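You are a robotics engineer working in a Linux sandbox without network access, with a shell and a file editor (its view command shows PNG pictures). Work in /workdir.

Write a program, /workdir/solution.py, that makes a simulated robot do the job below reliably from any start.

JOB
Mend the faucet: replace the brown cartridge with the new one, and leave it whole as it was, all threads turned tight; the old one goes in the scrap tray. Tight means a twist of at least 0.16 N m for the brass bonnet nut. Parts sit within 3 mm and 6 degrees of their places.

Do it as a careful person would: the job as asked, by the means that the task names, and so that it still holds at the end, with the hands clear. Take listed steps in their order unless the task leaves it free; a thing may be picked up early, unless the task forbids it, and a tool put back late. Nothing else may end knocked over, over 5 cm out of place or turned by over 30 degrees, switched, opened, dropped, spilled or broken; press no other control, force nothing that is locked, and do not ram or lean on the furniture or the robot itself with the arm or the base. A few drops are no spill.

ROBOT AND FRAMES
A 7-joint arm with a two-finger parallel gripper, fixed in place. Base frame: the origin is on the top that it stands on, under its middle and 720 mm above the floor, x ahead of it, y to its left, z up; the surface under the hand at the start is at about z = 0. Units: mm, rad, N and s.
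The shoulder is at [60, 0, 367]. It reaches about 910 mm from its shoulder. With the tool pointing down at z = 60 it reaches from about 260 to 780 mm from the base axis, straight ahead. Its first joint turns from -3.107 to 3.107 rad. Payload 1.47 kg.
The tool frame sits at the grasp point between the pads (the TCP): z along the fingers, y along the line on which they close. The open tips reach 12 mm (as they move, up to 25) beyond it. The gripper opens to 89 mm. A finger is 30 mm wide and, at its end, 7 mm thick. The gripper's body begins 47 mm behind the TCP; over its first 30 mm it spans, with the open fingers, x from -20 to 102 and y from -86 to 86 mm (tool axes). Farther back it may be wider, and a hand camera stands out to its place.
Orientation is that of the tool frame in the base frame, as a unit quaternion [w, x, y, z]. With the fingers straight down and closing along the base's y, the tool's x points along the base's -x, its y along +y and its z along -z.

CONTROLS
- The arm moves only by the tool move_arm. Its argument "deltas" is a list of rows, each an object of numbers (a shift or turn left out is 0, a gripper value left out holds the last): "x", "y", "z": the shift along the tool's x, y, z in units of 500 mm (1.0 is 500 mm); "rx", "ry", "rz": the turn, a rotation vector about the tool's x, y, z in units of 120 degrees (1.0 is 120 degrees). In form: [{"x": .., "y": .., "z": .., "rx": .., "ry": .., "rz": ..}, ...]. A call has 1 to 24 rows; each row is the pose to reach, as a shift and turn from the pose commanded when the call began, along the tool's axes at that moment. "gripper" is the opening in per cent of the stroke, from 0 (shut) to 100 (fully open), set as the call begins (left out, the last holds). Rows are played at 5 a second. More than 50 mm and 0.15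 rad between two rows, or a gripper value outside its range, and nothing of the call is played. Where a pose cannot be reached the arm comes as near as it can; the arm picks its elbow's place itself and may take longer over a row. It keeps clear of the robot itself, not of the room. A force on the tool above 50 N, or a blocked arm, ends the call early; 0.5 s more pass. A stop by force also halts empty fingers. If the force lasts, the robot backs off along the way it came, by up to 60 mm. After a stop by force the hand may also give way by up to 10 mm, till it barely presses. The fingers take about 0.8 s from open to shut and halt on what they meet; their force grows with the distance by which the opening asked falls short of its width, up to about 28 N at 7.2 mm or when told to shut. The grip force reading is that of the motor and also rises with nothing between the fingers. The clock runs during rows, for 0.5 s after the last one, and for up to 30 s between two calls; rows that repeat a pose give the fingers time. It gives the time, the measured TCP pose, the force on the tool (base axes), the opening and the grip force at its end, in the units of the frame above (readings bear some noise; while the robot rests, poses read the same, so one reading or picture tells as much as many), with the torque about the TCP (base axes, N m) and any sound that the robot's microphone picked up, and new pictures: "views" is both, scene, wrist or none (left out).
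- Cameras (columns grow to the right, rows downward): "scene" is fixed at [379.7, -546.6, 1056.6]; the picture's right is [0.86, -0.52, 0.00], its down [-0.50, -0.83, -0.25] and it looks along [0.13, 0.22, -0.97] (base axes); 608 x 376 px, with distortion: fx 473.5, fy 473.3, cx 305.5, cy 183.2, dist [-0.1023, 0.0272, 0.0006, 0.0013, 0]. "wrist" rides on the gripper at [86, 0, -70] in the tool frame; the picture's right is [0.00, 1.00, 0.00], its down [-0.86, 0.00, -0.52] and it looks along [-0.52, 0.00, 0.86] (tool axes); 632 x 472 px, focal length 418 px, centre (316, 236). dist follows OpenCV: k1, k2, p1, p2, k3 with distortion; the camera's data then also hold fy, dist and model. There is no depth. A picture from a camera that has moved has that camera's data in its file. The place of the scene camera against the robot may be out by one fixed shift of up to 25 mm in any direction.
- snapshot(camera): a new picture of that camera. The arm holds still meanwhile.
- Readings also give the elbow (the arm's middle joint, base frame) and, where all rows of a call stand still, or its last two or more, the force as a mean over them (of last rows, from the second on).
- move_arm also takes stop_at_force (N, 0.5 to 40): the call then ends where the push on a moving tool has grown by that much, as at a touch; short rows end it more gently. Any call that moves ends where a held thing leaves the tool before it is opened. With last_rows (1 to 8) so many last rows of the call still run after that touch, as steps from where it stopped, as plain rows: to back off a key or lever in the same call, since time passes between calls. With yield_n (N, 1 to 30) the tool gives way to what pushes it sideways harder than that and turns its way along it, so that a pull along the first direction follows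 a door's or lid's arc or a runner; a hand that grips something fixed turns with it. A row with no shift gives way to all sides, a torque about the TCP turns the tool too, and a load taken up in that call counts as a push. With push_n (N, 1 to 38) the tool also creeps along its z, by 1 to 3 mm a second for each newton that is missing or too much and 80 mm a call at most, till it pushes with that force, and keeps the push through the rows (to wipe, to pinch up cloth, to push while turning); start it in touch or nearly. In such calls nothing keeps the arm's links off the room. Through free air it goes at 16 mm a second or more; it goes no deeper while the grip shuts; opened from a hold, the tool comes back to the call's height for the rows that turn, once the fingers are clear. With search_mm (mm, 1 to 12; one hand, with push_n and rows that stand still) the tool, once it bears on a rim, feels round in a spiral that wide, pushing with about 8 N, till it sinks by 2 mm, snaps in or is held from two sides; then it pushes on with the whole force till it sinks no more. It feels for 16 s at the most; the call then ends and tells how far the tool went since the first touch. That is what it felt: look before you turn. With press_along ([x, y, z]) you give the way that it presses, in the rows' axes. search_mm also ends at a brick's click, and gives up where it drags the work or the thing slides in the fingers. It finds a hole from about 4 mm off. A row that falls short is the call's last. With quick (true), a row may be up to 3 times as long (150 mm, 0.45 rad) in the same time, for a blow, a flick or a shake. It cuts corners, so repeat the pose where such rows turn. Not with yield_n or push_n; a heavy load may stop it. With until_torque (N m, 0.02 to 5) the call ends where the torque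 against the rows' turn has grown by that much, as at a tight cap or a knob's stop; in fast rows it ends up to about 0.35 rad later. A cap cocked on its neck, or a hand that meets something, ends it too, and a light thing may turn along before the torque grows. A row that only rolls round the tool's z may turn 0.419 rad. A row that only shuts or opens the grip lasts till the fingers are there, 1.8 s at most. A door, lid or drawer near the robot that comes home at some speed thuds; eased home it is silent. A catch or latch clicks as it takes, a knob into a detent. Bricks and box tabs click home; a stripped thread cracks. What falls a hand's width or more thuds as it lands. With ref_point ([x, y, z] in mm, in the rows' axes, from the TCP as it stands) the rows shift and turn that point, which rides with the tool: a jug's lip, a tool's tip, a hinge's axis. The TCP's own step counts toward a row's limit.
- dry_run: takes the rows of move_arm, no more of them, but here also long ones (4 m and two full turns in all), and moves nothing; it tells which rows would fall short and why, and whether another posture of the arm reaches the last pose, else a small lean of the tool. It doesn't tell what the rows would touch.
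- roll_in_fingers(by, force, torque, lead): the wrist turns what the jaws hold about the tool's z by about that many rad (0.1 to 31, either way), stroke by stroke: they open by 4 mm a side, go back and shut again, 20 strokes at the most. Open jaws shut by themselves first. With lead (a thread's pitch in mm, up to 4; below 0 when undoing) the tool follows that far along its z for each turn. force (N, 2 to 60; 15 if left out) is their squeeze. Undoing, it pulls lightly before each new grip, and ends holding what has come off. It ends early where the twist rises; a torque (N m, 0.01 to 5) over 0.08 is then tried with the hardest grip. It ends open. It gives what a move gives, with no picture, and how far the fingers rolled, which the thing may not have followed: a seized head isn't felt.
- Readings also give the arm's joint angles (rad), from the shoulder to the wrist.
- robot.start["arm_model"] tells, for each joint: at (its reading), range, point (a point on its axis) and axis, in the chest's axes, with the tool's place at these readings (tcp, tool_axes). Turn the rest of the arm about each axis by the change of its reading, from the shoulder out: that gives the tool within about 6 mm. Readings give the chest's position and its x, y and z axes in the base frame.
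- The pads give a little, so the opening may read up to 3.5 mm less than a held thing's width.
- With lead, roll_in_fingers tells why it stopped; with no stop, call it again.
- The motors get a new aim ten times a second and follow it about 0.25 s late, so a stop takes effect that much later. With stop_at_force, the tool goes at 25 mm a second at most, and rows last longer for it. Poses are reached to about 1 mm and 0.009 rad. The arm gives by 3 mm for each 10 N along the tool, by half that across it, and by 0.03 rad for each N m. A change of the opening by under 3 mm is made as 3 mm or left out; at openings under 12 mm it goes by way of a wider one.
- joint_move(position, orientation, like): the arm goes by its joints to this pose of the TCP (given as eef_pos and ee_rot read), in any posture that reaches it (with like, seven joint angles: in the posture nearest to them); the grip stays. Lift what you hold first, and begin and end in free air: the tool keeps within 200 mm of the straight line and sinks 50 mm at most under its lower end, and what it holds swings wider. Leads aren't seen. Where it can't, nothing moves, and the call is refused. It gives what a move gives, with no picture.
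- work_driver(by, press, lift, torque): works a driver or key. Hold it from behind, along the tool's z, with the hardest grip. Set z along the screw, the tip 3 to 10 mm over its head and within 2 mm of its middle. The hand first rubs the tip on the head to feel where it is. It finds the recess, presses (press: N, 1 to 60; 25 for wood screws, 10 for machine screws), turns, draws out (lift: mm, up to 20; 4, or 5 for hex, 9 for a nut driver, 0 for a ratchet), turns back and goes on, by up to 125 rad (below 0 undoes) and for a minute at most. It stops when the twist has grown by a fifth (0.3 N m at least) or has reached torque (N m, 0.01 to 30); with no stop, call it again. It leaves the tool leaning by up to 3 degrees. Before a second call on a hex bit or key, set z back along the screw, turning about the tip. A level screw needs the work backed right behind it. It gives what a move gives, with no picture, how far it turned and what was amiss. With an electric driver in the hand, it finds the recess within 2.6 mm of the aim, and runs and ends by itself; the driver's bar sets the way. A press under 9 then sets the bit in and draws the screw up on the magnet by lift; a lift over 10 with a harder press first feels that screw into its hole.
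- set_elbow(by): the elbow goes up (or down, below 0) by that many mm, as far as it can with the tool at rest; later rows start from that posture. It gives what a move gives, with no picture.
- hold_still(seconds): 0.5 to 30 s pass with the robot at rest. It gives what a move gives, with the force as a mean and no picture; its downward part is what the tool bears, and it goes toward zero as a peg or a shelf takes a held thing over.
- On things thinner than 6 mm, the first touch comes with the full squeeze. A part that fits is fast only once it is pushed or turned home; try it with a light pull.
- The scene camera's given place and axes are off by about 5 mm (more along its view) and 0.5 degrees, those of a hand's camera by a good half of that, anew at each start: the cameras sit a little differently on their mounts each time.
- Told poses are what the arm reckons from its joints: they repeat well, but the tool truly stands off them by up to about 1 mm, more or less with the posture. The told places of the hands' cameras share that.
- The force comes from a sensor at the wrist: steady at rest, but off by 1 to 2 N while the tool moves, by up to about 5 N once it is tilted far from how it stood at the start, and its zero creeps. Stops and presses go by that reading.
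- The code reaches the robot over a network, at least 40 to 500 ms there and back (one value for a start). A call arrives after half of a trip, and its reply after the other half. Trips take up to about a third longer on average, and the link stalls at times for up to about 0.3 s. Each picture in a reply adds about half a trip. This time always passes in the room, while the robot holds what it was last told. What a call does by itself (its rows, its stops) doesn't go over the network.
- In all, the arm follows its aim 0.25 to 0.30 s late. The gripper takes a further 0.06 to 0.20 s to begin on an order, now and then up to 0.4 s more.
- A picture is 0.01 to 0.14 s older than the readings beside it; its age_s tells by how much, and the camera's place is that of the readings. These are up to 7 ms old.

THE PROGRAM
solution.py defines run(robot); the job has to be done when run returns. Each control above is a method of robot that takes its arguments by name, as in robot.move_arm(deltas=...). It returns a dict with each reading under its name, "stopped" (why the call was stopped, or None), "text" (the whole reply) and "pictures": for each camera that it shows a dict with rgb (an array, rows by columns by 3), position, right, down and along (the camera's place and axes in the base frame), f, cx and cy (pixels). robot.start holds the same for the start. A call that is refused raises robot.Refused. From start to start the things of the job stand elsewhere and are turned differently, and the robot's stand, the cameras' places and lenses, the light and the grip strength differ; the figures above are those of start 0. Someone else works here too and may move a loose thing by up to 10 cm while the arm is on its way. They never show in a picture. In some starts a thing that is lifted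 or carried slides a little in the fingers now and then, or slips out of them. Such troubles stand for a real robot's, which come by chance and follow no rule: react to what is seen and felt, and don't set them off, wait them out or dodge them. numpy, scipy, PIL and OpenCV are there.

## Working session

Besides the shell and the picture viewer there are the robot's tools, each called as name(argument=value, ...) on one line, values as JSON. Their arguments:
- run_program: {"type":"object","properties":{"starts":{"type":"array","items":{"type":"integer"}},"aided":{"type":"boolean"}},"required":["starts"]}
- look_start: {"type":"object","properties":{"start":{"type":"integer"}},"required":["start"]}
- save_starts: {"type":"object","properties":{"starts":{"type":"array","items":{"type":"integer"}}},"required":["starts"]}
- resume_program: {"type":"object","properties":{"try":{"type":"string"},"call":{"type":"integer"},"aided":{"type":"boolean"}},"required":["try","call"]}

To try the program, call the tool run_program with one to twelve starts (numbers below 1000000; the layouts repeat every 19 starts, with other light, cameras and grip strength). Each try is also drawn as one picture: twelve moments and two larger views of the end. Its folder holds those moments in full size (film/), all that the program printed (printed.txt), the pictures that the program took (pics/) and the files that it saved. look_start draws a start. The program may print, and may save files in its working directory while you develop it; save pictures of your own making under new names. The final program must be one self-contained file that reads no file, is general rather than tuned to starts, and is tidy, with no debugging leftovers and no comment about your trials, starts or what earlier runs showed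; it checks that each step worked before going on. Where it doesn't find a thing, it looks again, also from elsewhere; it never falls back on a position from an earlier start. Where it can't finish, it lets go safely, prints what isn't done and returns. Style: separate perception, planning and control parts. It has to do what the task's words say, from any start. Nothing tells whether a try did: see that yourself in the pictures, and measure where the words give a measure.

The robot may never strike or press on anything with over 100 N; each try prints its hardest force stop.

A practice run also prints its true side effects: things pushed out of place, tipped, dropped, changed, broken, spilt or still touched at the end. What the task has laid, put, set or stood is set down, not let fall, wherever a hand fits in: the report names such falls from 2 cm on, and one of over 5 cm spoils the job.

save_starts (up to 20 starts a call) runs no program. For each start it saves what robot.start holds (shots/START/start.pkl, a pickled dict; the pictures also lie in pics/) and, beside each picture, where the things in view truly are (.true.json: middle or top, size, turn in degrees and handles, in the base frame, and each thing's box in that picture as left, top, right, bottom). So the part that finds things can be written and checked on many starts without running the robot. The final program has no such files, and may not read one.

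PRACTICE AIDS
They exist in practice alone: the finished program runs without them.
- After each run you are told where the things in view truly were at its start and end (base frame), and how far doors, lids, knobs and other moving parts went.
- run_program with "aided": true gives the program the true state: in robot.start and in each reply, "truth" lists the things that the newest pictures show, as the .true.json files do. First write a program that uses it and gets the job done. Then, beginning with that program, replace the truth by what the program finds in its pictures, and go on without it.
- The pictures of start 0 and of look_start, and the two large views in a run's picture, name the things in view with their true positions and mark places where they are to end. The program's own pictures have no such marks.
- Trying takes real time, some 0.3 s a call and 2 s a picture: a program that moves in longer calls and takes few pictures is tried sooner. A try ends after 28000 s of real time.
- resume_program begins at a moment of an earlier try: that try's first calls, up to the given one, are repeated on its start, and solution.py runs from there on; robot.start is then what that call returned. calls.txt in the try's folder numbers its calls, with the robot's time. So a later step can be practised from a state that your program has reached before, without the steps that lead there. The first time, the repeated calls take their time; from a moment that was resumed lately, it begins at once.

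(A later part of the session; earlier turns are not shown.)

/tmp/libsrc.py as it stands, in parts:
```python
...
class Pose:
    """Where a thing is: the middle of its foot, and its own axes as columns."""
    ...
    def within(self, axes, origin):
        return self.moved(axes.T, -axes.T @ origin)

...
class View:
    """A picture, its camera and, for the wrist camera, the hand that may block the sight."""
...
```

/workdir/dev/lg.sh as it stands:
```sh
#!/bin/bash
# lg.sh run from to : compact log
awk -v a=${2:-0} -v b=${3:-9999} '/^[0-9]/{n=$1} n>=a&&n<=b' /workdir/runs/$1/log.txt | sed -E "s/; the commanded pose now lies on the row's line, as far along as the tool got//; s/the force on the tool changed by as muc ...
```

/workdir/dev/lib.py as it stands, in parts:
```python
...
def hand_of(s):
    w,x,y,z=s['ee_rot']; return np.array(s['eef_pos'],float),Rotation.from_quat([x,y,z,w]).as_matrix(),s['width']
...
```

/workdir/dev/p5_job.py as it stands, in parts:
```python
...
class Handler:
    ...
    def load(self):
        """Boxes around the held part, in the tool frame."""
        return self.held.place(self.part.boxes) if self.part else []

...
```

```bash
cd /workdir/dev && for r in 017_start2 017_start3; do echo == $r; grep -n -B1 "next_peck" ../runs/$r/log.txt | grep -v "^--" | sed -E "s/; the commanded pose now lies on the row's line, as far along as the tool got//; s/the force on the tool changed by as much as was asked/touch/" | cut -c1-190; done
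```

```text
== 017_start2
280-159 new cartridge/install.fit.thread move13 {'stop_at_force': 3.0} t369.8 p[217.0, -290.1, 171.7] F[0.2, 0.5, 0.2] w15.7 q7 0.946 E663 ["stopped in row 7: touch"]
281:     > next_peck = [-0.25 -0.25] [0.1s]
444-260 lever/install.fit.thread move13 {'stop_at_force': 3.0} t653.6 p[216.5, -293.5, 200.2] F[0.7, 0.7, -0.2] w31.8 q7 0.908 E662 ["stopped in row 7: touch"]
445:     > next_peck = [-0.5  0. ] [0.1s]
447-262 lever/install.fit.thread move9 {'stop_at_force': 3.0} t656.4 p[215.7, -293.2, 201.0] F[0.4, -0.2, -1.0] w31.8 q7 0.909 E662 ["stopped in row 3: touch"]
448:     > next_peck = [-0.5 -0.5] [0.1s]
450-264 lever/install.fit.thread move10 {'stop_at_force': 3.0} t659.2 p[215.9, -293.6, 200.6] F[0.4, 0.6, 0.1] w31.8 q7 0.908 E662 ["stopped in row 3: touch"]
451:     > next_peck = [1. 0.] [0.1s]
453-266 lever/install.fit.thread move9 {'stop_at_force': 3.0} t662.1 p[216.7, -293.5, 200.1] F[0.2, 0.7, -0.4] w31.8 q7 0.909 E663 ["stopped in row 4: touch"]
454:     > next_peck = [-1.25  0.  ] [0.1s]
456-268 lever/install.fit.thread move9 {'stop_at_force': 3.0} t665.0 p[214.8, -293.7, 201.2] F[0.4, 0.1, 0.2] w31.8 q7 0.906 E662 ["stopped in row 3: touch"]
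457:     > next_peck = [ 0.25 -1.  ] [0.1s]
459-270 lever/install.fit.thread move10 {'stop_at_force': 3.0} t667.8 p[215.9, -295.0, 201.1] F[0.3, 0.0, 0.1] w31.8 q7 0.906 E663 ["stopped in row 3: touch"]
460:     > next_peck = [0.25 1.  ] [0.1s]
462-272 lever/install.fit.thread move10 {'stop_at_force': 3.0} t670.8 p[216.6, -292.6, 198.6] F[0.7, 0.4, -1.2] w31.8 q7 0.909 E663 ["stopped in row 4: touch"]
463:     > next_peck = [ 1.5  -0.25] [0.1s]
465-274 lever/install.fit.thread move8 {'stop_at_force': 3.0} t673.4 p[217.3, -293.8, 200.5] F[0.3, 0.2, -0.5] w31.8 q7 0.909 E663 ["stopped in row 2: touch"]
466:     > next_peck = [-1.    0.75] [0.1s]
468-276 lever/install.fit.thread move9 {'stop_at_force': 3.0} t676.2 p[215.5, -292.9, 200.2] F[0.8, 0.3, -0.8] w31.8 q7 0.908 E662 ["stopped in row 3: touch"]
469:     > next_peck = [-0.75 -0.75] [0.1s]
471-278 lever/install.fit.thread move9 {'stop_at_force': 3.0} t679.1 p[215.8, -293.7, 200.4] F[0.8, 0.3, -0.4] w31.8 q7 0.906 E662 ["stopped in row 3: touch"]
472:     > next_peck = [1.75 0.5 ] [0.1s]
474-280 lever/install.fit.thread move9 {'stop_at_force': 3.0} t681.9 p[217.9, -293.1, 200.2] F[0.5, -0.2, -1.1] w31.8 q7 0.911 E663 ["stopped in row 3: touch"]
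475:     > next_peck = [-1.75  0.5 ] [0.1s]
477-282 lever/install.fit.thread move9 {'stop_at_force': 3.0} t684.6 p[214.4, -293.3, 201.2] F[0.2, 0.1, 0.1] w31.8 q7 0.906 E662 ["stopped in row 3: touch"]
478:     > next_peck = [ 0.75 -1.  ] [0.1s]
480-284 lever/install.fit.thread move10 {'stop_at_force': 3.0} t687.5 p[216.9, -294.8, 201.1] F[0.4, -0.2, 0.3] w31.8 q7 0.906 E663 ["stopped in row 3: touch"]
481:     > next_peck = [-1.25 -1.  ] [0.1s]
483-286 lever/install.fit.thread move10 {'stop_at_force': 3.0} t690.4 p[214.7, -295.0, 201.1] F[0.2, 0.0, 0.2] w31.8 q7 0.902 E662 ["stopped in row 4: touch"]
484:     > next_peck = [-0.75  1.25] [0.1s]
486-288 lever/install.fit.thread move10 {'stop_at_force': 3.0} t693.4 p[215.9, -292.4, 198.6] F[0.2, 0.2, -1.1] w31.8 q7 0.909 E663 ["stopped in row 4: touch"]
487:     > next_peck = [1.25 1.25] [0.1s]
== 017_start3
271-153 new cartridge/install.fit.thread move13 {'stop_at_force': 3.0} t430.8 p[149.0, -487.2, 170.5] F[0.1, 0.1, -0.7] w15.6 q7 0.511 E618 ["stopped in row 6: touch"]
272:     > next_peck = [-0.75  0.  ] [0.0s]
616-378 lever/install.fit.thread move13 {'stop_at_force': 3.0} t884.9 p[148.6, -488.0, 198.9] F[0.4, 0.2, -0.3] w32.0 q7 0.627 E632 ["stopped in row 7: touch"]
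617:     > next_peck = [-0.5  -0.25] [0.1s]
619-380 lever/install.fit.thread move9 {'stop_at_force': 3.0} t887.6 p[148.7, -488.6, 199.4] F[0.3, 0.2, 0.0] w32.0 q7 0.627 E632 ["stopped in row 3: touch"]
620:     > next_peck = [-0.75  0.  ] [0.0s]
622-382 lever/install.fit.thread move9 {'stop_at_force': 3.0} t890.5 p[148.6, -488.1, 198.7] F[0.6, 0.3, -0.4] w32.0 q7 0.627 E632 ["stopped in row 4: touch"]
623:     > next_peck = [-0.75  0.25] [0.0s]
625-384 lever/install.fit.thread move9 {'stop_at_force': 3.0} t893.3 p[148.6, -487.8, 198.5] F[0.8, 0.2, -1.1] w32.0 q7 0.625 E632 ["stopped in row 4: touch"]
626:     > next_peck = [-1.   -0.25] [0.0s]
628-386 lever/install.fit.thread move9 {'stop_at_force': 3.0} t895.9 p[147.8, -488.4, 199.7] F[1.2, 0.6, -0.4] w32.0 q7 0.625 E632 ["stopped in row 3: touch"]
629:     > next_peck = [1.25 0.  ] [0.0s]
631-388 lever/install.fit.thread move9 {'stop_at_force': 3.0} t898.6 p[149.0, -488.3, 199.1] F[0.0, 0.2, -0.3] w32.0 q7 0.628 E632 ["stopped in row 3: touch"]
632:     > next_peck = [-1.    0.75] [0.0s]
634-390 lever/install.fit.thread move9 {'stop_at_force': 3.0} t901.4 p[148.2, -487.8, 197.7] F[0.7, -0.3, -0.9] w32.0 q7 0.625 E632 ["stopped in row 4: touch"]
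635:     > next_peck = [-1.5  0. ] [0.0s]
637-392 lever/install.fit.thread move8 {'stop_at_force': 3.0} t904.1 p[147.4, -488.5, 200.3] F[0.2, -0.4, -0.9] w32.0 q7 0.625 E633 ["stopped in row 3: touch"]
638:     > next_peck = [1.5  0.25] [0.0s]
640-394 lever/install.fit.thread move10 {'stop_at_force': 3.0} t906.8 p[149.4, -488.5, 199.9] F[-0.1, -0.1, -0.3] w32.0 q7 0.628 E633 ["stopped in row 3: touch"]
641:     > next_peck = [ 0.   -1.25] [0.0s]
643-396 lever/install.fit.thread move10 {'stop_at_force': 3.0} t909.4 p[148.2, -490.3, 200.9] F[0.5, 0.0, 0.5] w32.0 q7 0.625 E632 ["stopped in row 3: touch"]
644:     > next_peck = [1. 1.] [0.0s]
646-398 lever/install.fit.thread move10 {'stop_at_force': 3.0} t912.4 p[149.2, -487.9, 199.4] F[0.2, -0.2, -0.6] w32.0 q7 0.627 E633 ["stopped in row 5: touch"]
647:     > next_peck = [-1.25  0.75] [0.0s]
649-400 lever/install.fit.thread move9 {'stop_at_force': 3.0} t915.1 p[148.2, -487.5, 197.9] F[0.9, 0.1, -0.9] w32.0 q7 0.623 E632 ["stopped in row 4: touch"]
650:     > next_peck = [-0.25 -1.  ] [0.0s]
652-402 lever/install.fit.thread move9 {'stop_at_force': 3.0} t917.6 p[148.0, -489.4, 200.4] F[0.2, 0.2, 0.0] w32.0 q7 0.625 E632 ["stopped in row 2: touch"]
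653:     > next_peck = [-2.  0.] [0.0s]
655-404 lever/install.fit.thread move10 {'stop_at_force': 3.0} t920.3 p[147.2, -488.1, 200.0] F[1.0, -0.3, -0.1] w32.0 q7 0.623 E633 ["stopped in row 3: touch"]
656:     > next_peck = [ 1.25 -1.  ] [0.0s]
658-406 lever/install.fit.thread move10 {'stop_at_force': 3.0} t923.0 p[150.0, -489.6, 200.7] F[0.0, -0.2, 0.4] w32.0 q7 0.628 E632 ["stopped in row 3: touch"]
659:     > next_peck = [2.   0.25] [0.0s]
661-408 lever/install.fit.thread move10 {'stop_at_force': 3.0} t925.8 p[149.9, -488.5, 199.7] F[-0.8, -0.3, -0.3] w32.0 q7 0.628 E632 ["stopped in row 4: touch"]
662:     > next_peck = [-1.75 -0.75] [0.0s]
664-410 lever/install.fit.thread move9 {'stop_at_force': 3.0} t928.5 p[147.0, -489.9, 200.8] F[0.1, -0.1, 0.3] w32.0 q7 0.621 E632 ["stopped in row 3: touch"]
665:     > next_peck = [1.   1.25] [0.0s]
```

```bash
cd /workdir/dev && ./lg.sh 017_start2 236 262 420; echo ....; ./lg.sh 017_start2 288 300 420
```

```text
236 dome/install.rise move3 t613.8 p[216.9, -290, 183.5] F[0.7, 0, -0.3] w70.0 q7 0.899 E664 
237 dome/install.press_dome.visit.cross.go move5 {'gripper': 20.27} t615.5 p[218, -290.1, 235.8] F[0.5, -0.1, -0.3] w18.5 q7 0.93 E659 
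238 dome/install.press_dome.visit snapshot shot 64
 truth body [209, -315, 62] y-17.0 | new [217, -290, 135] y-123.0 t1 | ring [217, -290, 144] y-14.0 | lever [375, -365, 24] y40.0 | cover [217, -289, 129] y-63.0 | brown [431, -203, 56] y62.0 
 > follow_plate(Slab([217.85 -289.51] h-106.76)) = Slab([217.89 -289.8 ] h-106.79) [0.1s]
239 dome/install.press_dome move10 sf3.0 t618.7 p[217.7, -289.9, 188.4] F[0.4, 0.1, -0.2] w18.5 q7 0.904 E663 
240 dome/install.press_dome move6 sf3.0 t620.6 p[218.2, -290.5, 181.8] F[0.7, 0.1, 0.5] w18.5 q7 0.899 E664 ["stopped in row 6: touch"]
241 dome/install.press_dome move3 t622.0 p[218.3, -290.7, 181.6] F[0.1, 1.1, 4.5] w18.9 q7 0.899 E664 
242 dome/install.press_dome move3 t623.3 p[218.6, -290.8, 181.4] F[-0.9, 1.4, 8.9] w18.9 q7 0.901 E664 
243 dome/install.press_dome move3 t624.6 p[218.4, -291, 181.3] F[-0.4, 2.3, 11.3] w18.9 q7 0.899 E664 
244 dome/install.press_dome move3 t626.0 p[218.4, -291.1, 181.3] F[-1, 2.6, 15.5] w18.9 q7 0.901 E664 
245 dome/install.press_dome move3 t627.3 p[218.5, -291.3, 181.1] F[-2.2, 2.5, 19.6] w18.9 q7 0.902 E664 
246 dome/install.press_dome move3 t629.2 p[218.8, -290.5, 180.6] F[-2.4, 3.6, 23.7] w18.9 q7 0.908 E664 ['heard: snap']
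247 dome/install.press_dome move5 t630.9 p[218.1, -290, 181.6] F[0.7, 0.1, -0.3] w17.8 q7 0.901 E664 
248 dome/install.press_dome.rise move3 t632.2 p[218, -290.2, 215.3] F[0.6, 0, -0.2] w17.8 q7 0.922 E661 
249 dome/install.inspect.visit.cross.go move3 {'gripper': 67.57} t633.6 p[218.1, -289.6, 236.4] F[0.6, 0, -0.1] w60.5 q7 0.922 E658 
250 dome/install.inspect.visit snapshot shot 65
 truth body [209, -315, 62] y-17.0 | new [217, -290, 135] y-123.0 t1 | lever [375, -365, 24] y40.0 | cover [217, -289, 127] y-62.0 | brown [431, -203, 56] y62.0 
 > follow_plate(Slab([217.89 -289.8 ] h-106.79)) = Slab([217.85 -290.02] h-106.73) [0.1s]
 > find_on_axis(dome, Pose([217.52 -290.31 99. ] h-106.7 ), 0.00, 4.00) = (Pose([217.78 -289.24 99. ] h-106.7 ), 0.43) [0.1s]
 > find_stem(Pose([217.52 -290.31 95.4 ] h-106.7 ), 155.50) = Pose([217.67 -290.13 95.4 ] h-106.7 up[-0.28 -1.43 57.28]) [0.0s]
 > choose_grip = Grip([356.7 -343.4 38.95] [-0.86 0. ] True) [0.0s]
251 lever/install.pick.cross.go move12 {'gripper': 58.56} t637.2 p[356.5, -344.1, 125.5] F[0.8, 0, -0.1] w52.5 q7 -0.143 E628 
252 lever/install.pick snapshot shot 66
 truth body [209, -315, 62] y-17.0 | new [217, -290, 135] y-123.0 t1 | lever [375, -365, 24] y40.0 | cover [217, -289, 127] y-62.0 | brown [431, -203, 56] y62.0 
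 > find_resting(lever, Pose([356.73 -343.39 11.64] h-49.4 up[-0.71 -0.28 57.28])) = Pose([356.68 -343.31 11.64] h-49.5 up[-0.71 -0.28 57.28]) [0.2s]
253 lever/install.pick.close_on move19 sf5.0 t642.3 p[356.2, -343.8, 39.2] F[0.7, -0.1, -0.1] w52.5 q7 -0.241 E586 
254 lever/install.pick.close_on move1 {'gripper': 0.0} t643.6 p[356.6, -343.8, 39.4] F[0.6, 0.3, -0.2] w31.8 q7 -0.23 E586 
255 lever/install.pick.close_on snapshot shot 67
 truth body [209, -315, 62] y-17.0 | new [217, -290, 135] y-123.0 t1 | lever [374, -365, 24] y41.0 | cover [217, -289, 127] y-62.0 
 > centre_in_hand(lever, Pose([356.16 -344.51 11.55] h-49.5 up[-0.68 -0.25 57.28])) = (Pose([355.94 -343.03 11.55] h-49.0 up[-0.67 -0.25 57.28]), 0.69) [0.1s]
256 lever/install.pick.rise move6 t646.0 p[356.7, -343.8, 133.2] F[0.7, 0.1, -0.9] w31.8 q7 -0.124 E631 
257 lever/install.fit.visit.cross.go move13 t649.4 p[218.4, -289.8, 236.1] F[0.6, -0.1, -0.9] w31.8 q7 0.942 E658 
258 lever/install.fit.visit snapshot shot 68
 truth body [209, -315, 62] y-17.0 | new [217, -290, 135] y-123.0 t1 | lever [210, -317, 220] y-17.0 t1 | cover [217, -289, 127] y-62.0 | brown [431, -203, 56] y62.0 
 > follow_plate(Slab([217.85 -290.02] h-106.73)) = Slab([218.03 -289.58] h-106.74) [0.1s]
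 > follow_in_hand(lever, Pose([219.08 -288.97 208.58] h-106.2 up[-0.37 0.62 57.27])) = (Pose([219.08 -288.97 208.58] h-106.2 up[-0.37 0.62 57.27]), 0.54) [0.1s]
259 lever/install.fit.go move4 t651.5 p[215.9, -293.2, 209.5] F[0.5, -0.1, -1] w31.8 q7 0.915 E662 
260 lever/install.fit.thread move13 sf3.0 t653.6 p[216.5, -293.5, 200.2] F[0.7, 0.7, -0.2] w31.8 q7 0.908 E662 ["stopped in row 7: touch"]
 > next_peck = [-0.5 0. ] [0.1s]
261 lever/install.fit.thread move3 t655.0 p[215.4, -293.3, 202.8] F[0.5, -0.2, -1] w31.8 q7 0.909 E662 
262 lever/install.fit.thread move9 sf3.0 t656.4 p[215.7, -293.2, 201] F[0.4, -0.2, -1] w31.8 q7 0.909 E662 ["stopped in row 3: touch"]
 > next_peck = [-0.5 -0.5] [0.1s]
....
288 lever/install.fit.thread move10 sf3.0 t693.4 p[215.9, -292.4, 198.6] F[0.2, 0.2, -1.1] w31.8 q7 0.909 E663 ["stopped in row 4: touch"]
 > next_peck = [1.25 1.25] [0.1s]
289 lever/install.fit.thread move3 t695.0 p[217.1, -292.1, 200.3] F[0.4, -0.2, -1.1] w31.8 q7 0.913 E662 
290 lever/install.fit.thread move8 sf3.0 t697.5 p[217, -292.4, 187.1] F[0.5, 0.1, -0.2] w31.8 q7 0.901 E663 ["stopped in row 8: touch"]
291 lever/install.release move3 {'gripper': 58.56} t699.3 p[217, -292.4, 187.1] F[0.6, -0.1, -0.4] w52.1 q7 0.901 E663 
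292 lever/install.rise move3 t700.6 p[217.7, -292.5, 212.4] F[0.6, -0.1, -0.4] w52.5 q7 0.92 E661 
293 lever/install.inspect.visit.cross.go move4 {'gripper': 67.57} t702.2 p[217.9, -290.6, 235.8] F[0.5, -0.2, -0.4] w60.5 q7 0.927 E658 
294 lever/install.inspect.visit snapshot shot 69
 truth body [209, -315, 62] y-17.0 | new [217, -290, 135] y-123.0 t1 | lever [208, -319, 170] y-17.0 t4 | cover [217, -289, 127] y-62.0 | brown [431, -203, 56] y62.0 
 > follow_plate(Slab([217.85 -290.02] h-106.73)) = Slab([217.9 -290.04] h-106.77) [0.1s]
 > find_on_axis(lever, Pose([217.57 -290.33 160. ] h-106.8 ), 0.00, 4.00) = (Pose([217.82 -291.05 160.03] h-106.5 up[-1.2 -4.03 57.15]), 0.61) [0.1s]
295 old cartridge/check_tray.find_tray.overviews.cross.go move16 t706.7 p[398.5, -184.4, 337.2] F[0.4, -0.3, -0.5] w60.5 q7 0.26 E628 
296 old cartridge/check_tray.find_tray.overviews snapshot shot 70
 truth body [209, -315, 62] y-17.0 | new [217, -290, 135] y-123.0 t1 | lever [208, -319, 170] y-17.0 t4 | cover [217, -289, 127] y-62.0 | brown [431, -203, 56] y62.0 
 > find_tray = Slab([431.43 -208.27] h0.00) [0.1s]
297 old cartridge/check_tray.locate.overviews.cross.go move2 t708.2 p[399.7, -186.3, 337.6] F[0.5, -0.3, -0.5] w60.5 q7 0.258 E629 
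298 old cartridge/check_tray.locate.overviews snapshot shot 71
 truth body [209, -315, 62] y-17.0 | new [217, -290, 135] y-123.0 t1 | lever [208, -319, 170] y-17.0 t4 | cover [217, -289, 127] y-62.0 | brown [431, -203, 56] y62.0 
 > search(old cartridge) = Pose([432.12 -205.24 16. ] h0.0 ) [3.9s]
299 /leave move3 {'gripper': 81.64} t714.1 p[399.7, -186.3, 337.6] F[0.5, -0.3, -0.5] w72.1 q7 0.258 E629 
300 /leave move1 t715.0 p[399.5, -186.2, 339.7] F[0.7, -0.4, -0.6] w72.4 q7 0.257 E628 
```

```bash
cd /workdir/dev && ./lg.sh 017_start3 355 379 420; echo ....; ./lg.sh 017_start3 410 425 420; echo; ./lg.sh 017_start2 1 40 300 | grep -v snapshot | head -70
```

```text
355 dome/install.press_dome move10 sf3.0 t848.3 p[149.2, -486.2, 188.2] F[0.5, -0.4, -0.2] w17.9 q7 0.642 E631 
356 dome/install.press_dome move6 sf3.0 t850.2 p[148.9, -487, 181.5] F[0.4, -0.1, 0.5] w17.9 q7 0.634 E629 ["stopped in row 6: touch"]
357 dome/install.press_dome move3 t851.5 p[149, -487.3, 181.3] F[0.3, 0.9, 4.1] w18.3 q7 0.634 E628 
358 dome/install.press_dome move3 t852.8 p[149.2, -487.4, 181.2] F[0, 1.5, 7.4] w18.3 q7 0.634 E628 
359 dome/install.press_dome move3 t854.1 p[149.1, -487.7, 181.2] F[0.4, 2.9, 11.4] w18.3 q7 0.632 E628 
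360 dome/install.press_dome move3 t855.5 p[149, -487.7, 181.1] F[0.1, 3.1, 14.9] w18.3 q7 0.632 E628 
361 dome/install.press_dome move3 t856.8 p[149, -487.6, 181] F[-0.4, 2.9, 18.1] w18.3 q7 0.632 E628 
362 dome/install.press_dome move3 t858.1 p[149.1, -487.4, 180.9] F[-0.9, 2.6, 19.5] w18.7 q7 0.634 E629 
363 dome/install.press_dome move3 t859.5 p[149.4, -486.8, 180.1] F[-0.8, 4.4, 22.6] w18.7 q7 0.634 E628 ['heard: snap']
364 dome/install.press_dome move5 t861.2 p[148.9, -486.5, 181.1] F[0.5, -0.4, 0] w17.9 q7 0.632 E629 
365 dome/install.press_dome.rise move3 t862.5 p[149.2, -486.8, 215.2] F[0.4, -0.1, -0.1] w17.9 q7 0.674 E638 
366 dome/install.inspect.visit.cross.go move3 {'gripper': 67.57} t863.8 p[149.3, -486.7, 235.7] F[0.4, -0.3, -0.2] w60.5 q7 0.696 E642 
367 dome/install.inspect.visit snapshot shot 83
 truth body [133, -509, 62] y-36.0 | new [149, -487, 135] y128.0 t1 | lever [16, -443, 24] y-6.0 | cover [149, -486, 127] y10.0 
 > follow_plate(Slab([148.9 -486.19] h-126.28)) = Slab([148.94 -486.29] h-126.28) [0.1s]
 > find_on_axis(dome, Pose([148.98 -486.6 99. ] h-126.3 ), 0.00, 4.00) = (Pose([149.06 -486.39 99. ] h-126.3 ), 0.50) [0.1s]
 > find_stem(Pose([148.98 -486.6 95.4 ] h-126.3 ), 155.50) = Pose([148.89 -486.43 95.4 ] h-126.3 up[-0.29 -1.43 57.28]) [0.0s]
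 > choose_grip = Grip([18.87 -413.2 39.21] [-1.67 0. ] True) [0.0s]
368 lever/install.pick.cross.go move8 {'gripper': 58.56} t866.7 p[18.2, -413.1, 125.5] F[0.3, -0.3, 0.2] w52.3 q7 -0.244 E638 
369 lever/install.pick snapshot shot 84
 truth body [133, -509, 62] y-36.0 | new [149, -487, 135] y128.0 t1 | lever [16, -443, 24] y-6.0 | cover [149, -486, 127] y10.0 
 > find_resting(lever, Pose([18.88 -413.2 11.9 ] h-95.7 up[-0.25 -0.03 57.3 ])) = Pose([19.07 -413.22 11.9 ] h-95.7 up[-0.25 -0.03 57.3 ]) [0.2s]
370 lever/install.pick.close_on.go move2 t868.3 p[19.4, -413.3, 125.3] F[0.2, -0.3, 0] w52.3 q7 -0.241 E638 
371 lever/install.pick.close_on move18 sf5.0 t872.6 p[18.8, -413.2, 38.8] F[0.2, -0.1, 0.1] w52.3 q7 -0.469 E593 
372 lever/install.pick.close_on move1 {'gripper': 0.0} t874.5 p[18.6, -412.9, 38.8] F[0.5, -0.3, 0.3] w32.0 q7 -0.469 E593 
373 lever/install.pick.close_on snapshot shot 85
 truth body [133, -509, 62] y-36.0 | new [149, -487, 135] y128.0 t1 | lever [16, -443, 24] y-6.0 | cover [149, -486, 127] y10.0 
 > centre_in_hand(lever, Pose([18.94 -413.74 11.99] h-95.7 up[-0.38 -0.16 57.31])) = (Pose([19.17 -413.52 11.99] h-95.9 up[-0.38 -0.16 57.31]), 0.75) [0.1s]
374 lever/install.pick.rise move6 t876.8 p[18.8, -413.1, 132.4] F[0.4, -0.2, -0.7] w32.0 q7 -0.225 E640 
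375 lever/install.fit.visit.cross.go move9 t880.1 p[148.5, -486.1, 236.4] F[0.2, -0.2, -0.6] w32.0 q7 0.682 E642 
376 lever/install.fit.visit snapshot shot 86
 truth body [133, -509, 62] y-36.0 | new [149, -487, 135] y128.0 t1 | lever [131, -510, 221] y-36.0 | cover [149, -486, 127] y10.0 
 > follow_plate(Slab([148.94 -486.29] h-126.28)) = Slab([149.24 -486.07] h-126.28) [0.1s]
 > follow_in_hand(lever, Pose([148.47 -486.55 209.66] h-126.5 up[-0.25 0.06 57.31])) = (Pose([148.47 -486.55 209.66] h-126.5 up[-0.25 0.06 57.31]), 0.53) [0.1s]
377 lever/install.fit.go move4 t882.8 p[148.8, -488.3, 208] F[0.3, -0.5, -0.6] w32.0 q7 0.639 E635 
378 lever/install.fit.thread move13 sf3.0 t884.9 p[148.6, -488, 198.9] F[0.4, 0.2, -0.3] w32.0 q7 0.627 E632 ["stopped in row 7: touch"]
 > next_peck = [-0.5 -0.25] [0.1s]
379 lever/install.fit.thread move3 t886.3 p[148.2, -489.1, 201.5] F[0.3, -0.5, -0.5] w32.0 q7 0.628 E633 
....
410 lever/install.fit.thread move9 sf3.0 t928.5 p[147, -489.9, 200.8] F[0.1, -0.1, 0.3] w32.0 q7 0.621 E632 ["stopped in row 3: touch"]
 > next_peck = [1. 1.25] [0.0s]
411 lever/install.fit.thread move3 t929.9 p[150.4, -487.2, 202.5] F[0.1, -0.3, -0.6] w32.0 q7 0.634 E634 
412 lever/install.fit.thread move10 sf3.0 t932.7 p[149.4, -487.4, 186.9] F[0.3, -0.1, 0.7] w32.0 q7 0.611 E629 ["stopped in row 10: touch"]
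413 lever/install.release move3 {'gripper': 58.56} t934.5 p[149.4, -487.4, 186.8] F[0.2, -0.4, 0.1] w51.9 q7 0.611 E629 
414 lever/install.rise move3 t935.8 p[149.5, -487.6, 217.4] F[0.1, -0.1, -0.1] w52.3 q7 0.651 E637 
415 lever/install.inspect.visit.cross.go move4 {'gripper': 67.57} t937.3 p[149.6, -486.9, 235.8] F[0.3, -0.2, 0] w60.5 q7 0.674 E642 
416 lever/install.inspect.visit snapshot shot 87
 truth body [133, -509, 62] y-36.0 | new [149, -487, 135] y128.0 t1 | lever [132, -512, 170] y-36.0 t4 | cover [149, -486, 127] y10.0 
 > follow_plate(Slab([148.94 -486.29] h-126.28)) = Slab([149.13 -486.12] h-126.32) [0.1s]
 > find_on_axis(lever, Pose([149.18 -486.43 160. ] h-126.3 ), 0.00, 4.00) = (Pose([149.45 -487.66 160.02] h-126.0 up[-1.68 -2.52 57.22]), 0.60) [0.1s]
417 old cartridge/check_tray.find_tray.overviews.cross.go move14 t941.3 p[354.1, -611.1, 336.9] F[0.1, -0.1, -0.2] w60.5 q7 -0.159 E620 
418 old cartridge/check_tray.find_tray.overviews snapshot shot 88
 truth body [133, -509, 62] y-36.0 | new [149, -487, 135] y128.0 t1 | lever [132, -512, 170] y-36.0 t4 | cover [149, -486, 127] y10.0 | brown [365, -633, 56] y26.0 
 > find_tray = Slab([367.61 -646.45] h40.00) [0.1s]
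419 old cartridge/check_tray.locate.overviews.cross.go move2 t942.8 p[348.8, -598.8, 338.1] F[0.1, -0.3, -0.1] w60.5 q7 -0.164 E627 
420 old cartridge/check_tray.locate.overviews snapshot shot 89
 truth body [133, -509, 62] y-36.0 | new [149, -487, 135] y128.0 t1 | lever [132, -512, 170] y-36.0 t4 | cover [149, -486, 127] y10.0 | brown [365, -633, 56] y26.0 
 > search(old cartridge) = Pose([364.81 -632.73 16. ] h0.0 ) [4.9s]
421 /leave move3 {'gripper': 81.64} t949.4 p[348.8, -598.9, 337.9] F[0.2, -0.1, -0.3] w72.2 q7 -0.164 E627 
422 /leave move1 t950.3 p[348.7, -598.9, 340] F[0.2, -0.1, -0.2] w72.5 q7 -0.162 E627 

 truth body [209, -315, 62] y-17.0 | new [779, -208, 52] y-80.0 | lever [208, -317, 169] y-17.0 t5 | cover [217, -288, 127] y-17.0 
 > find_mat = Slab([443.73 -299.71] h-89.92) [0.5s]
2 /survey.overviews.cross set_0 {'by': 300.0} t2.2 p[398, -33.7, 431] F[-0.1, -0.1, -0.1] w88.9 q7 -2.962 E638 ['out of reach, approached as far as the arm can: row 1']
3 /survey.overviews.cross.go move24 t7.8 p[648.6, -265, 431] F[0, -0.3, 0.1] w88.9 q7 -0.665 E629 
4 /survey.overviews.cross.go move7 t10.0 p[669.5, -283.9, 336.5] F[0.2, -0.2, -0.3] w88.9 q7 -0.497 E600 
5 /survey.overviews.cross set_0 {'by': 300.0} t11.7 p[669.6, -283.7, 336.8] F[-0.1, -0.4, 0.1] w88.9 q7 -0.093 E625 ['out of reach, approached as far as the arm can: row 1']
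 truth body [209, -315, 62] y-17.0 | new [779, -208, 52] y-80.0 | lever [208, -317, 169] y-17.0 t5 | cover [217, -288, 127] y-17.0 
7 /survey.overviews.cross.go move9 t14.5 p[414.1, -276.2, 337.8] F[0, -0.3, -0.2] w88.9 q7 0.206 E656 
 truth body [209, -315, 62] y-17.0 | new [779, -208, 52] y-80.0 | lever [208, -317, 169] y-17.0 t5 | cover [217, -288, 127] y-17.0 
9 /survey.overviews.cross.go move12 t18.0 p[204.7, -268.6, 338.3] F[0.1, -0.2, 0] w88.9 q7 1.546 E620 
10 /survey.overviews.cross set_0 {'by': 300.0} t19.1 p[204.9, -269.5, 338.3] F[0, -0.1, -0.1] w88.9 q7 1.637 E626 ['out of reach, approached as far as the arm can: row 1']
 truth body [209, -315, 62] y-17.0 | new [779, -208, 52] y-80.0 | lever [208, -317, 169] y-17.0 t5 | cover [217, -288, 127] y-17.0 
 > find_mat = Slab([447.3 -312.78] h-90.10) [1.0s]
 > find_plate = Slab([220.27 -288.26] h74.00) [0.3s]
 > find_tray = Slab([431.43 -202.27] h2.00) [0.3s]
 > search(new cartridge) = Pose([776.81 -203.99 12. ] h-0.0 ) [0.7s]
12 /calibrate.cross.go move2 t22.9 p[237.9, -255.1, 338.1] F[0, -0.2, -0.1] w88.9 q7 1.616 E628 
 truth body [209, -315, 62] y-17.0 | new [779, -208, 52] y-80.0 | lever [208, -317, 169] y-17.0 t5 | cover [217, -288, 127] y-17.0 
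 > calibrate = ([0.01 -0.03 1.31 0. 0. -0. ], Slab([221.59 -287.3 ] h-106.87), 0.09) [0.0s]
14 /calibrate.cross.go move10 t26.1 p[220.3, -288.4, 300.1] F[0.1, 0, 0] w88.9 q7 0.248 E644 
15 /calibrate.cross set_0 {'by': 300.0} t27.3 p[220.5, -288.3, 300.1] F[0, 0.1, -0.1] w88.9 q7 0.175 E649 ['out of reach, approached as far as the arm can: row 1']
 truth body [209, -315, 62] y-17.0 | new [779, -208, 52] y-80.0 | lever [208, -317, 169] y-17.0 t5 | cover [217, -288, 127] y-17.0 
 > calibrate = ([2.07 -2.83 1.05 0. 0. -0. ], Slab([217.39 -290.17] h-106.81), 0.10) [0.0s]
17 /calibrate.cross.go move13 t31.2 p[220.6, -287.8, 239.9] F[0.1, -0.1, 0.1] w88.9 q7 1.651 E660 
 truth body [209, -315, 62] y-17.0 | new [779, -208, 52] y-80.0 | lever [208, -317, 169] y-17.0 t5 | cover [217, -288, 127] y-17.0 
 > calibrate = ([1.32 -2.44 0.29 0. 0. 0. ], Slab([217.46 -290.21] h-106.92), 0.20) [0.0s]
19 /calibrate.cross.go move13 t35.1 p[220.6, -288.1, 235.9] F[0.1, -0.1, -0.1] w88.9 q7 0.148 E658 
 truth body [209, -315, 62] y-17.0 | new [779, -208, 52] y-80.0 | lever [208, -317, 169] y-17.0 t5 | cover [217, -288, 127] y-17.0 
 > calibrate = ([1.72 -2.78 0.83 0. 0. -0. ], Slab([217.44 -289.93] h-106.79), 0.33) [0.0s]
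21 /calibrate.cross.go move15 t39.4 p[220.2, -288.1, 239.9] F[0.1, 0, 0.1] w88.9 q7 -1.316 E649 
22 /calibrate.cross set_0 {'by': 300.0} t40.6 p[220.3, -288.2, 240.3] F[0.1, 0, 0] w88.9 q7 -1.4 E655 ['out of reach, approached as far as the arm can: row 1']
 truth body [209, -315, 62] y-17.0 | new [779, -208, 52] y-80.0 | lever [208, -317, 169] y-17.0 t5 | cover [217, -288, 127] y-17.0 
 > calibrate = ([1.69 -2.66 0.65 0. 0. -0. ], Slab([217.49 -290.01] h-106.78), 0.34) [0.0s]
24 lever/lay_aside.take_off.visit.cross.go move19 {'gripper': 58.56} t45.8 p[217.5, -290.4, 236] F[0.2, 0, 0] w52.1 q7 0.838 E660 
 truth body [209, -315, 62] y-17.0 | new [779, -208, 52] y-80.0 | lever [208, -317, 169] y-17.0 t5 | cover [217, -288, 127] y-17.0 
 > follow_plate(Slab([217.49 -290.01] h-106.78)) = Slab([217.8 -289.52] h-106.81) [0.1s]
 > find_on_axis(lever, Pose([217.8 -289.52 160. ] h-106.8 ), 0.00, 3.00) = (Pose([217.75 -288.58 160.04] h-106.8 up[-1.35 -4.71 57.09]), 0.64) [0.1s]
26 lever/lay_aside.take_off.close_on.go move2 t47.5 p[218.3, -289, 235.7] F[0, -0.1, 0.2] w52.1 q7 0.841 E660 
27 lever/lay_aside.take_off.close_on move11 sf5.0 t50.4 p[217.3, -288.4, 187.7] F[0.1, 0.1, 0.2] w52.1 q7 0.831 E664 
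28 lever/lay_aside.take_off.close_on move1 {'gripper': 0.0} t52.3 p[217.3, -288.4, 187.8] F[0.1, 0.1, 0.3] w31.8 q7 0.831 E664 
 truth body [209, -315, 62] y-17.0 | new [779, -208, 52] y-80.0 | lever [208, -317, 169] y-17.0 t5 | cover [217, -288, 127] y-17.0 
 > centre_in_hand(lever, Pose([217.13 -288.84 160.33] h-106.7 up[-1.31 -4.78 57.08])) = (Pose([217.72 -288.48 160.33] h-106.8 up[-1.32 -4.78 57.08]), 0.59) [0.1s]
30 lever/lay_aside.take_off.draw_out move3 t54.0 p[217.3, -288.3, 189.6] F[0.2, 0.1, -0.5] w31.8 q7 0.831 E664 
31 lever/lay_aside.take_off.draw_out move3 t55.3 p[217.3, -288.2, 192.4] F[0.2, 0.1, -0.8] w31.8 q7 0.831 E664 
32 lever/lay_aside.take_off.draw_out.rise move2 t56.5 p[217.1, -288.5, 214.4] F[0.1, -0.1, -0.7] w31.8 q7 0.838 E662 
 truth body [209, -315, 62] y-17.0 | new [779, -208, 52] y-80.0 | lever [208, -317, 196] y-17.0 t5 | cover [217, -288, 127] y-17.0 
 > follow_in_hand(lever, Pose([217.44 -288.82 187.02] h-106.8 up[-1.32 -4.76 57.07])) = (Pose([217.44 -288.82 187.02] h-106.8 up[-1.32 -4.76 57.07]), 0.63) [0.1s]
 > choose_spot = ([355.61 -341.53 40.01], [-0.86 0.09]) [0.0s]
34 lever/lay_aside.park.cross.go move14 t60.5 p[355.2, -341.5, 132.9] F[0.2, 0.1, -0.5] w31.8 q7 -0.044 E637 
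 truth body [209, -315, 62] y-17.0 | new [779, -208, 52] y-80.0 | lever [375, -365, 117] y40.0 | cover [217, -288, 127] y-17.0 
 > follow_in_hand(lever, Pose([356.61 -343.52 105.02] h-49.3 up[0.36 0.2 57.28])) = (Pose([356.61 -343.52 105.02] h-49.3 up[0.36 0.2 57.28]), 0.63) [0.1s]
 > choose_spot = ([355.61 -341.53 40.01], [-0.86 0.09]) [0.0s]
36 lever/lay_aside.park.set_down move18 sf3.0 t65.2 p[355.2, -341.7, 47.8] F[0, 0, -0.5] w31.8 q7 -0.054 E597 
37 lever/lay_aside.park.set_down move7 sf3.0 t67.1 p[355.2, -341.2, 39.4] F[0, 0.3, 0] w31.8 q7 -0.058 E592 ["stopped in row 6: touch"]
38 lever/lay_aside.park.set_down.release move3 {'gripper': 58.56} t68.9 p[355.2, -341.2, 39.3] F[0.3, 0.1, 0.3] w52.1 q7 -0.058 E592 
39 lever/lay_aside.park.set_down.rise move6 t70.8 p[355.7, -341.1, 128.7] F[0.1, -0.1, 0.3] w52.5 q7 -0.03 E636 
 truth body [209, -315, 62] y-17.0 | new [779, -208, 52] y-80.0 | lever [375, -365, 24] y40.0 | cover [217, -288, 127] y-17.0 
 > find_resting(lever, Pose([356.94 -342.23 11.64] h-49.4 up[-0.7 -0.28 57.28])) = Pose([356.73 -343.39 11.64] h-49.4 up[-0.71 -0.28 57.28]) [0.1s]
```

```bash
cd /workdir/dev && cat lib.py data.py | head -120; grep -h "find_stem" ../runs/01[5-7]*/log.txt | cut -c1-200
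```

```text
import glob,os
from data import *
src=''.join(open('/workdir/dev/'+f).read() for f in sorted(os.listdir('/workdir/dev')) if f[0]=='p' and f[1] in '0123' and f.endswith('.py'))
open('/tmp/libsrc.py','w').write(src)
exec(compile(src,'/tmp/libsrc.py','exec'))
np.set_printoptions(precision=2,suppress=True,linewidth=200)
def hand_of(s):
    w,x,y,z=s['ee_rot']; return np.array(s['eef_pos'],float),Rotation.from_quat([x,y,z,w]).as_matrix(),s['width']
def wview(s,m=np.zeros(6)): return View(s['pictures']['wrist'],hand_of(s),m)
def truth(s,name):
    for t in s['truth'] or []:
        if t['name']==name: return t
def draw(v,pts,col=(255,0,255),im=None,r=1,s=1):
    if im is None: im=cv2.resize(v.rgb,None,fx=s,fy=s,interpolation=cv2.INTER_CUBIC).clip(0,255).astype(np.uint8)
    for p in v.project(np.asarray(pts)):
        q=((p+0.5)*s-0.5)
        if np.all(np.abs(q)<1e4): cv2.circle(im,(int(round(q[0]*16)),int(round(q[1]*16))),int(r*16),col,-1,cv2.LINE_AA,4)
    return im
def slabpts(sl,z=None):
    h=sl.half; c=np.array([[1,1],[1,-1],[-1,-1],[-1,1],[1,1]])*h
    return np.array([at(sl.place(p),sl.top if z is None else z) for a,b in zip(c,c[1:]) for p in np.linspace(a,b,20)])
NAMES={LEVER:'chrome faucet lever',DOME:'chrome dome cover',RING:'red limit ring',NUT:'brass bonnet nut',WASHER:'white thrust washer',OLD:'brown cartridge',NEW:'new cartridge'}
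def calib(S,show=False,shots=None):
    d=np.array(truth(S[0],'chrome dome cover')['centre']); sg=[]; plate=Slab(d[:2]+2,math.radians(truth(S[0],'faucet body')['yaw']+91),PLATE_HALF,PLATE_Z); m=np.zeros(6)
    for s in shots or [s for s in S[:10] if s['tag'] in('calib','hover lever','/calibrate') or s is S[3] and s['tag']=='survey']:
        g=sight_marks(wview(s,m),plate)
        if g: sg.append(g); m,plate,e=calibrate(sg,plate)
        if show: print(f"{e:.2f}" if g else 'none',end=' ')
    if show: print(m[:3],np.degrees(m[3:]),plate.middle-d[:2],f"{math.degrees(plate.heading):.2f}")
    calib.axis=at(plate.middle,36); calib.plate=plate
    return m
def tpose(s,part,S=None):
    t=truth(s,NAMES[part]); c=np.array(t['centre']); h=math.radians(t['yaw']-90)
    if part is LEVER: c[:2]-=29.7*toward(h); return standing(c,max(c[2]-9,12) if t['tilt']>2 else c[2]-11.5,h)
    return standing(c,12 if t['foot_top_z'][0]<13 else c[2]-part.height/2,h)
def zoom(v,shape,pose,h,s=3,half=70,half_y=None,spacing=5):
    c=v.project(pose.point(h)); hy=half_y or half
    im=draw(v,outline(shape,pose,v,spacing)[0],r=1.2,s=s) if shape else draw(v,np.zeros((0,3)),s=s)
    im=cv2.copyMakeBorder(im,200*s,200*s,200*s,200*s,cv2.BORDER_CONSTANT); x,y=((c+200)*s).astype(int)
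    return im[y-hy*s:y+hy*s,x-half*s:x+half*s]
RUNS=('013_start1','013_start3','013_start5','013_start18')
import pickle, cv2, numpy as np
def load(run):
    S=pickle.load(open(f'/workdir/runs/{run}/shots.pkl','rb'))
    for s in S:
        for k,v in s['pictures'].items():
            v['rgb']=cv2.imdecode(v['rgb'],cv2.IMREAD_COLOR)
    return S
def sheet(ims,cols,out,labels=None,scale=1):
    ims=[np.ascontiguousarray(i if i.ndim==3 else np.dstack([i]*3)) for i in ims]
    if scale!=1: ims=[cv2.resize(i,None,fx=scale,fy=scale,interpolation=cv2.INTER_AREA if scale<1 else cv2.INTER_CUBIC) for i in ims]
    h=max(i.shape[0] for i in ims); w=max(i.shape[1] for i in ims)
    M=np.zeros((h*((len(ims)+cols-1)//cols),w*cols,3),np.uint8)
    for n,i in enumerate(ims):
        i=np.clip(i,0,255).astype(np.uint8).copy()
        if labels: cv2.putText(i,str(labels[n]),(3,12),cv2.FONT_HERSHEY_SIMPLEX,0.42,(255,0,255),1,cv2.LINE_AA)
        M[n//cols*h:n//cols*h+i.shape[0],n%cols*w:n%cols*w+i.shape[1]]=i
    cv2.imwrite(out,M[...,::-1])
     > find_stem(Pose([ 354.23 -288.18   95.4 ] h90.6 up[ 0.   0.  57.3]), 113.00) = Pose([ 354.17 -288.18   95.4 ] h90.6 up[ 0.22 -0.58 57.3 ]) [0.0s]
     > find_stem(Pose([ 353.91 -288.1    95.4 ] h90.5 up[ 0.   0.  57.3]), 136.00) = Pose([ 353.85 -288.06   95.4 ] h90.5 up[ 0.25 -0.6  57.3 ]) [0.0s]
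     > find_stem(Pose([ 354.23 -287.84   95.4 ] h90.5 up[ 0.   0.  57.3]), 140.00) = Pose([ 354.26 -287.81   95.4 ] h90.5 up[-0.01  0.   57.3 ]) [0.0s]
     > find_stem(Pose([ 353.83 -287.78   95.4 ] h90.6 up[ 0.   0.  57.3]), 148.00) = Pose([ 353.86 -287.77   95.4 ] h90.6 up[-0.01 -0.01 57.3 ]) [0.0s]
     > find_stem(Pose([ 354.13 -287.89   95.4 ] h90.6 up[ 0.   0.  57.3]), 155.50) = Pose([ 354.16 -288.09   95.4 ] h90.6 up[ 0.  -0.  57.3]) [0.0s]
     > find_stem(Pose([ 217.47 -290.03   95.4 ] h-106.7 up[ 0.   0.  57.3]), 113.00) = Pose([ 217.53 -289.75   95.4 ] h-106.7 up[-0.09 -1.12 57.29]) [0.0s]
     > find_stem(Pose([ 217.5  -289.79   95.4 ] h-106.7 up[ 0.   0.  57.3]), 136.00) = Pose([ 217.99 -289.27   95.4 ] h-106.7 up[-0.56 -1.44 57.28]) [0.0s]
     > find_stem(Pose([ 217.56 -289.98   95.4 ] h-106.8 up[ 0.   0.  57.3]), 140.00) = Pose([ 217.72 -289.74   95.4 ] h-106.8 up[-0.29 -1.14 57.29]) [0.0s]
     > find_stem(Pose([ 217.52 -289.8    95.4 ] h-106.8 up[ 0.   0.  57.3]), 148.00) = Pose([ 217.46 -289.64   95.4 ] h-106.8 up[-0.02 -1.44 57.28]) [0.0s]
     > find_stem(Pose([ 217.52 -290.31   95.4 ] h-106.7 up[ 0.   0.  57.3]), 155.50) = Pose([ 217.67 -290.13   95.4 ] h-106.7 up[-0.28 -1.43 57.28]) [0.0s]
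     > find_stem(Pose([ 149.1  -486.42   95.4 ] h-126.3 up[ 0.   0.  57.3]), 113.00) = Pose([ 149.21 -486.31   95.4 ] h-126.3 up[-0.29 -1.39 57.28]) [0.0s]
     > find_stem(Pose([ 148.84 -486.24   95.4 ] h-126.3 up[ 0.   0.  57.3]), 136.00) = Pose([ 149.34 -485.74   95.4 ] h-126.3 up[-0.59 -1.73 57.27]) [0.0s]
     > find_stem(Pose([ 149.11 -486.42   95.4 ] h-126.3 up[ 0.   0.  57.3]), 140.00) = Pose([ 149.33 -486.27   95.4 ] h-126.3 up[-0.29 -1.14 57.29]) [0.0s]
     > find_stem(Pose([ 149.18 -486.61   95.4 ] h-126.3 up[ 0.   0.  57.3]), 148.00) = Pose([ 149.31 -486.5    95.4 ] h-126.3 up[-0.31 -1.17 57.29]) [0.0s]
     > find_stem(Pose([ 148.98 -486.6    95.4 ] h-126.3 up[ 0.   0.  57.3]), 155.50) = Pose([ 148.89 -486.43   95.4 ] h-126.3 up[-0.29 -1.43 57.28]) [0.0s]
     > find_stem(Pose([ 366.8  -302.17   95.4 ] h-126.1 up[ 0.   0.  57.3]), 113.00) = Pose([ 366.86 -302.09   95.4 ] h-126.1 up[-0.11 -0.79 57.29]) [0.0s]
     > find_stem(Pose([ 366.99 -301.91   95.4 ] h-126.0 up[ 0.   0.  57.3]), 136.00) = Pose([ 367.48 -301.51   95.4 ] h-126.0 up[-0.59 -1.15 57.29]) [0.0s]
     > find_stem(Pose([ 366.74 -302.3    95.4 ] h-126.2 up[ 0.   0.  57.3]), 140.00) = Pose([ 366.87 -302.13   95.4 ] h-126.2 up[-0.3  -0.85 57.29]) [0.0s]
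     > find_stem(Pose([ 367.04 -302.13   95.4 ] h-126.1 up[ 0.   0.  57.3]), 148.00) = Pose([ 367.19 -301.94   95.4 ] h-126.1 up[-0.33 -0.85 57.29]) [0.0s]
     > find_stem(Pose([ 366.72 -302.08   95.4 ] h-126.1 up[ 0.   0.  57.3]), 155.50) = Pose([ 366.63 -302.02   95.4 ] h-126.1 up[-0.29 -0.86 57.29]) [0.0s]
```

```bash
cd /workdir/dev && ls ../shots | tr '\n' ' '; cat > t27.py <<'E'
from lib import *
import pickle
for d in sorted(glob.glob('/workdir/shots/*/start.pkl'),key=lambda p:int(p.split('/')[-2])):
    s=pickle.load(open(d,'rb')); p,a,_=hand_of(s); v=View(s['pictures']['wrist'])
    c=Pose(v.place,v.axes).within(a,p)
    print(d.split('/')[-2],c.foot,np.round(c.axes[:,2],4).tolist(),np.round(c.axes[:,0],4).tolist(),v.focal[0])
E
python t27.py; cat t26.py; python t26.py | tail -30
```

```text
0 1 10 11 12 13 14 15 16 17 18 2 3 4 5 6 7 8 9 0 [ 86.9   0.  -70.3] [-0.5181, 0.0019, 0.8553] [0.001, 1.0, -0.0016] 417.7
1 [ 86.6  -0.3 -70.2] [-0.5167, -0.0002, 0.8561] [-0.0007, 1.0, -0.0003] 417.7
2 [ 86.12  -0.6  -70.05] [-0.5166, -0.0005, 0.8562] [-0.0007, 1.0, 0.0002] 417.7
3 [ 85.7  -0.2 -70.2] [-0.5164, 0.0, 0.8564] [-0.0014, 1.0, -0.0009] 417.7
4 [ 87.04  -0.12 -70.13] [-0.5165, 0.0015, 0.8563] [0.0017, 1.0, -0.0007] 417.7
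5 [ 85.92  -0.7  -70.44] [-0.516, 0.0015, 0.8567] [0.0014, 1.0, -0.0009] 417.7
6 [ 85.3   -0.23 -69.9 ] [-0.5172, -0.0, 0.8558] [-0.0019, 1.0, -0.001] 417.7
7 [ 85.5   -0.03 -70.4 ] [-0.5163, 0.0012, 0.8564] [0.0005, 1.0, -0.0011] 417.7
8 [ 86.1    0.77 -70.5 ] [-0.5154, 0.0007, 0.857] [-0.0015, 1.0, -0.0016] 417.7
9 [ 86.6   0.5 -70.4] [-0.5188, -0.0012, 0.855] [-0.0018, 1.0, 0.0004] 417.7
10 [ 86.4    0.23 -70.1 ] [-0.5166, 0.0001, 0.8562] [0.0004, 1.0, 0.0001] 417.7
11 [ 86.8   0.5 -70.5] [-0.5178, 0.001, 0.8555] [-0.0002, 1.0, -0.0012] 417.7
12 [ 85.7   0.3 -70.3] [-0.5159, -0.0002, 0.8567] [-0.0015, 1.0, -0.0006] 417.7
13 [ 86.64  -0.27 -70.43] [-0.5167, -0.0003, 0.8562] [-0.0001, 1.0, 0.0003] 417.7
14 [ 86.8    0.27 -70.  ] [-0.5168, -0.0003, 0.8561] [0.0003, 1.0, 0.0007] 417.7
15 [ 86.3   -0.73 -70.3 ] [-0.5169, 0.0012, 0.8561] [0.0008, 1.0, -0.0009] 417.7
16 [ 86.7   -0.73 -70.3 ] [-0.5172, 0.0004, 0.8559] [0.0007, 1.0, -0.0001] 417.7
17 [ 86.2    0.37 -70.2 ] [-0.5166, 0.0004, 0.8563] [-0.0005, 1.0, -0.0007] 417.7
18 [ 86.04   0.63 -70.43] [-0.5202, -0.0001, 0.854] [0.0014, 1.0, 0.0009] 417.7
from lib import *
S=load('017_start4'); print([float(x) for x in S[5]['pictures']['wrist']['right']],[float(x) for x in S[5]['pictures']['wrist']['position']])
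for run in ('017_start4','017_start2','017_start3','015_start0')+RUNS:
    S=[s for s in load(run) if 'wrist' in s['pictures']]
    V=[View(s['pictures']['wrist']) for s in S]; H=[hand_of(s) for s in S]
    Rm=Rotation.from_matrix([h[1].T@v.axes for v,h in zip(V,H)]); R0=Rm.mean().as_matrix()
    A=np.vstack([np.hstack([v.axes@R0.T,np.eye(3)]) for v in V]); b=np.concatenate([v.place-h[0] for v,h in zip(V,H)])
    x=np.linalg.lstsq(A,b,rcond=None)[0]; r=(A@x-b).reshape(-1,3)
    rv=np.degrees((Rm*Rm.mean().inv()).as_rotvec())
    print(run,'c',x[:3],'d',x[3:],'res',r.std(0),np.abs(r).max(0),'R0',np.round(R0[:,2],4).tolist(),np.round(R0[:,0],4).tolist(),'rot sd',rv.std(0))
[-0.7091, -0.7051, 0.0038] [366.9, -307.2, 442.2]
017_start4 c [ 86.24  -0.12 -70.14] d [-0.82  0.01  0.24] res [0.19 0.17 0.18] [0.56 0.51 0.54] R0 [-0.5172, 0.0014, 0.8559] [0.001, 1.0, -0.001] rot sd [0.06 0.06 0.04]
017_start2 c [ 86.16  -0.03 -69.93] d [ 0.24 -0.64  0.3 ] res [0.2  0.16 0.2 ] [0.63 0.35 0.64] R0 [-0.5167, -0.0004, 0.8562] [-0.0, 1.0, 0.0004] rot sd [0.06 0.05 0.06]
017_start3 c [ 86.33  -0.02 -69.9 ] d [ 0.46 -0.3   0.36] res [0.18 0.24 0.25] [0.46 0.97 0.83] R0 [-0.5176, 0.0002, 0.8556] [-0.0012, 1.0, -0.001] rot sd [0.06 0.05 0.05]
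015_start0 c [ 86.27   0.17 -69.96] d [-0.45  0.1   0.37] res [0.14 0.16 0.16] [0.35 0.38 0.36] R0 [-0.5175, -0.0012, 0.8557] [0.0003, 1.0, 0.0016] rot sd [0.06 0.09 0.04]
013_start1 c [ 86.3    0.01 -69.99] d [-0.54 -0.59  0.4 ] res [0.16 0.13 0.15] [0.44 0.33 0.49] R0 [-0.5174, -0.0004, 0.8558] [-0.0007, 1.0, 0.0] rot sd [0.04 0.05 0.04]
013_start3 c [ 86.26  -0.01 -70.15] d [ 0.46 -0.33  0.18] res [0.15 0.17 0.14] [0.32 0.42 0.43] R0 [-0.5174, 0.0002, 0.8557] [-0.001, 1.0, -0.0008] rot sd [0.05 0.05 0.04]
013_start5 c [ 86.3   -0.06 -69.95] d [ 0.44 -0.54  0.42] res [0.15 0.18 0.14] [0.36 0.39 0.39] R0 [-0.5178, 0.0009, 0.8555] [0.0007, 1.0, -0.0006] rot sd [0.05 0.05 0.04]
013_start18 c [ 86.18  -0.12 -70.  ] d [0.23 0.84 0.45] res [0.14 0.16 0.18] [0.38 0.38 0.41] R0 [-0.5162, 0.0019, 0.8565] [0.0004, 1.0, -0.002] rot sd [0.06 0.09 0.05]
```

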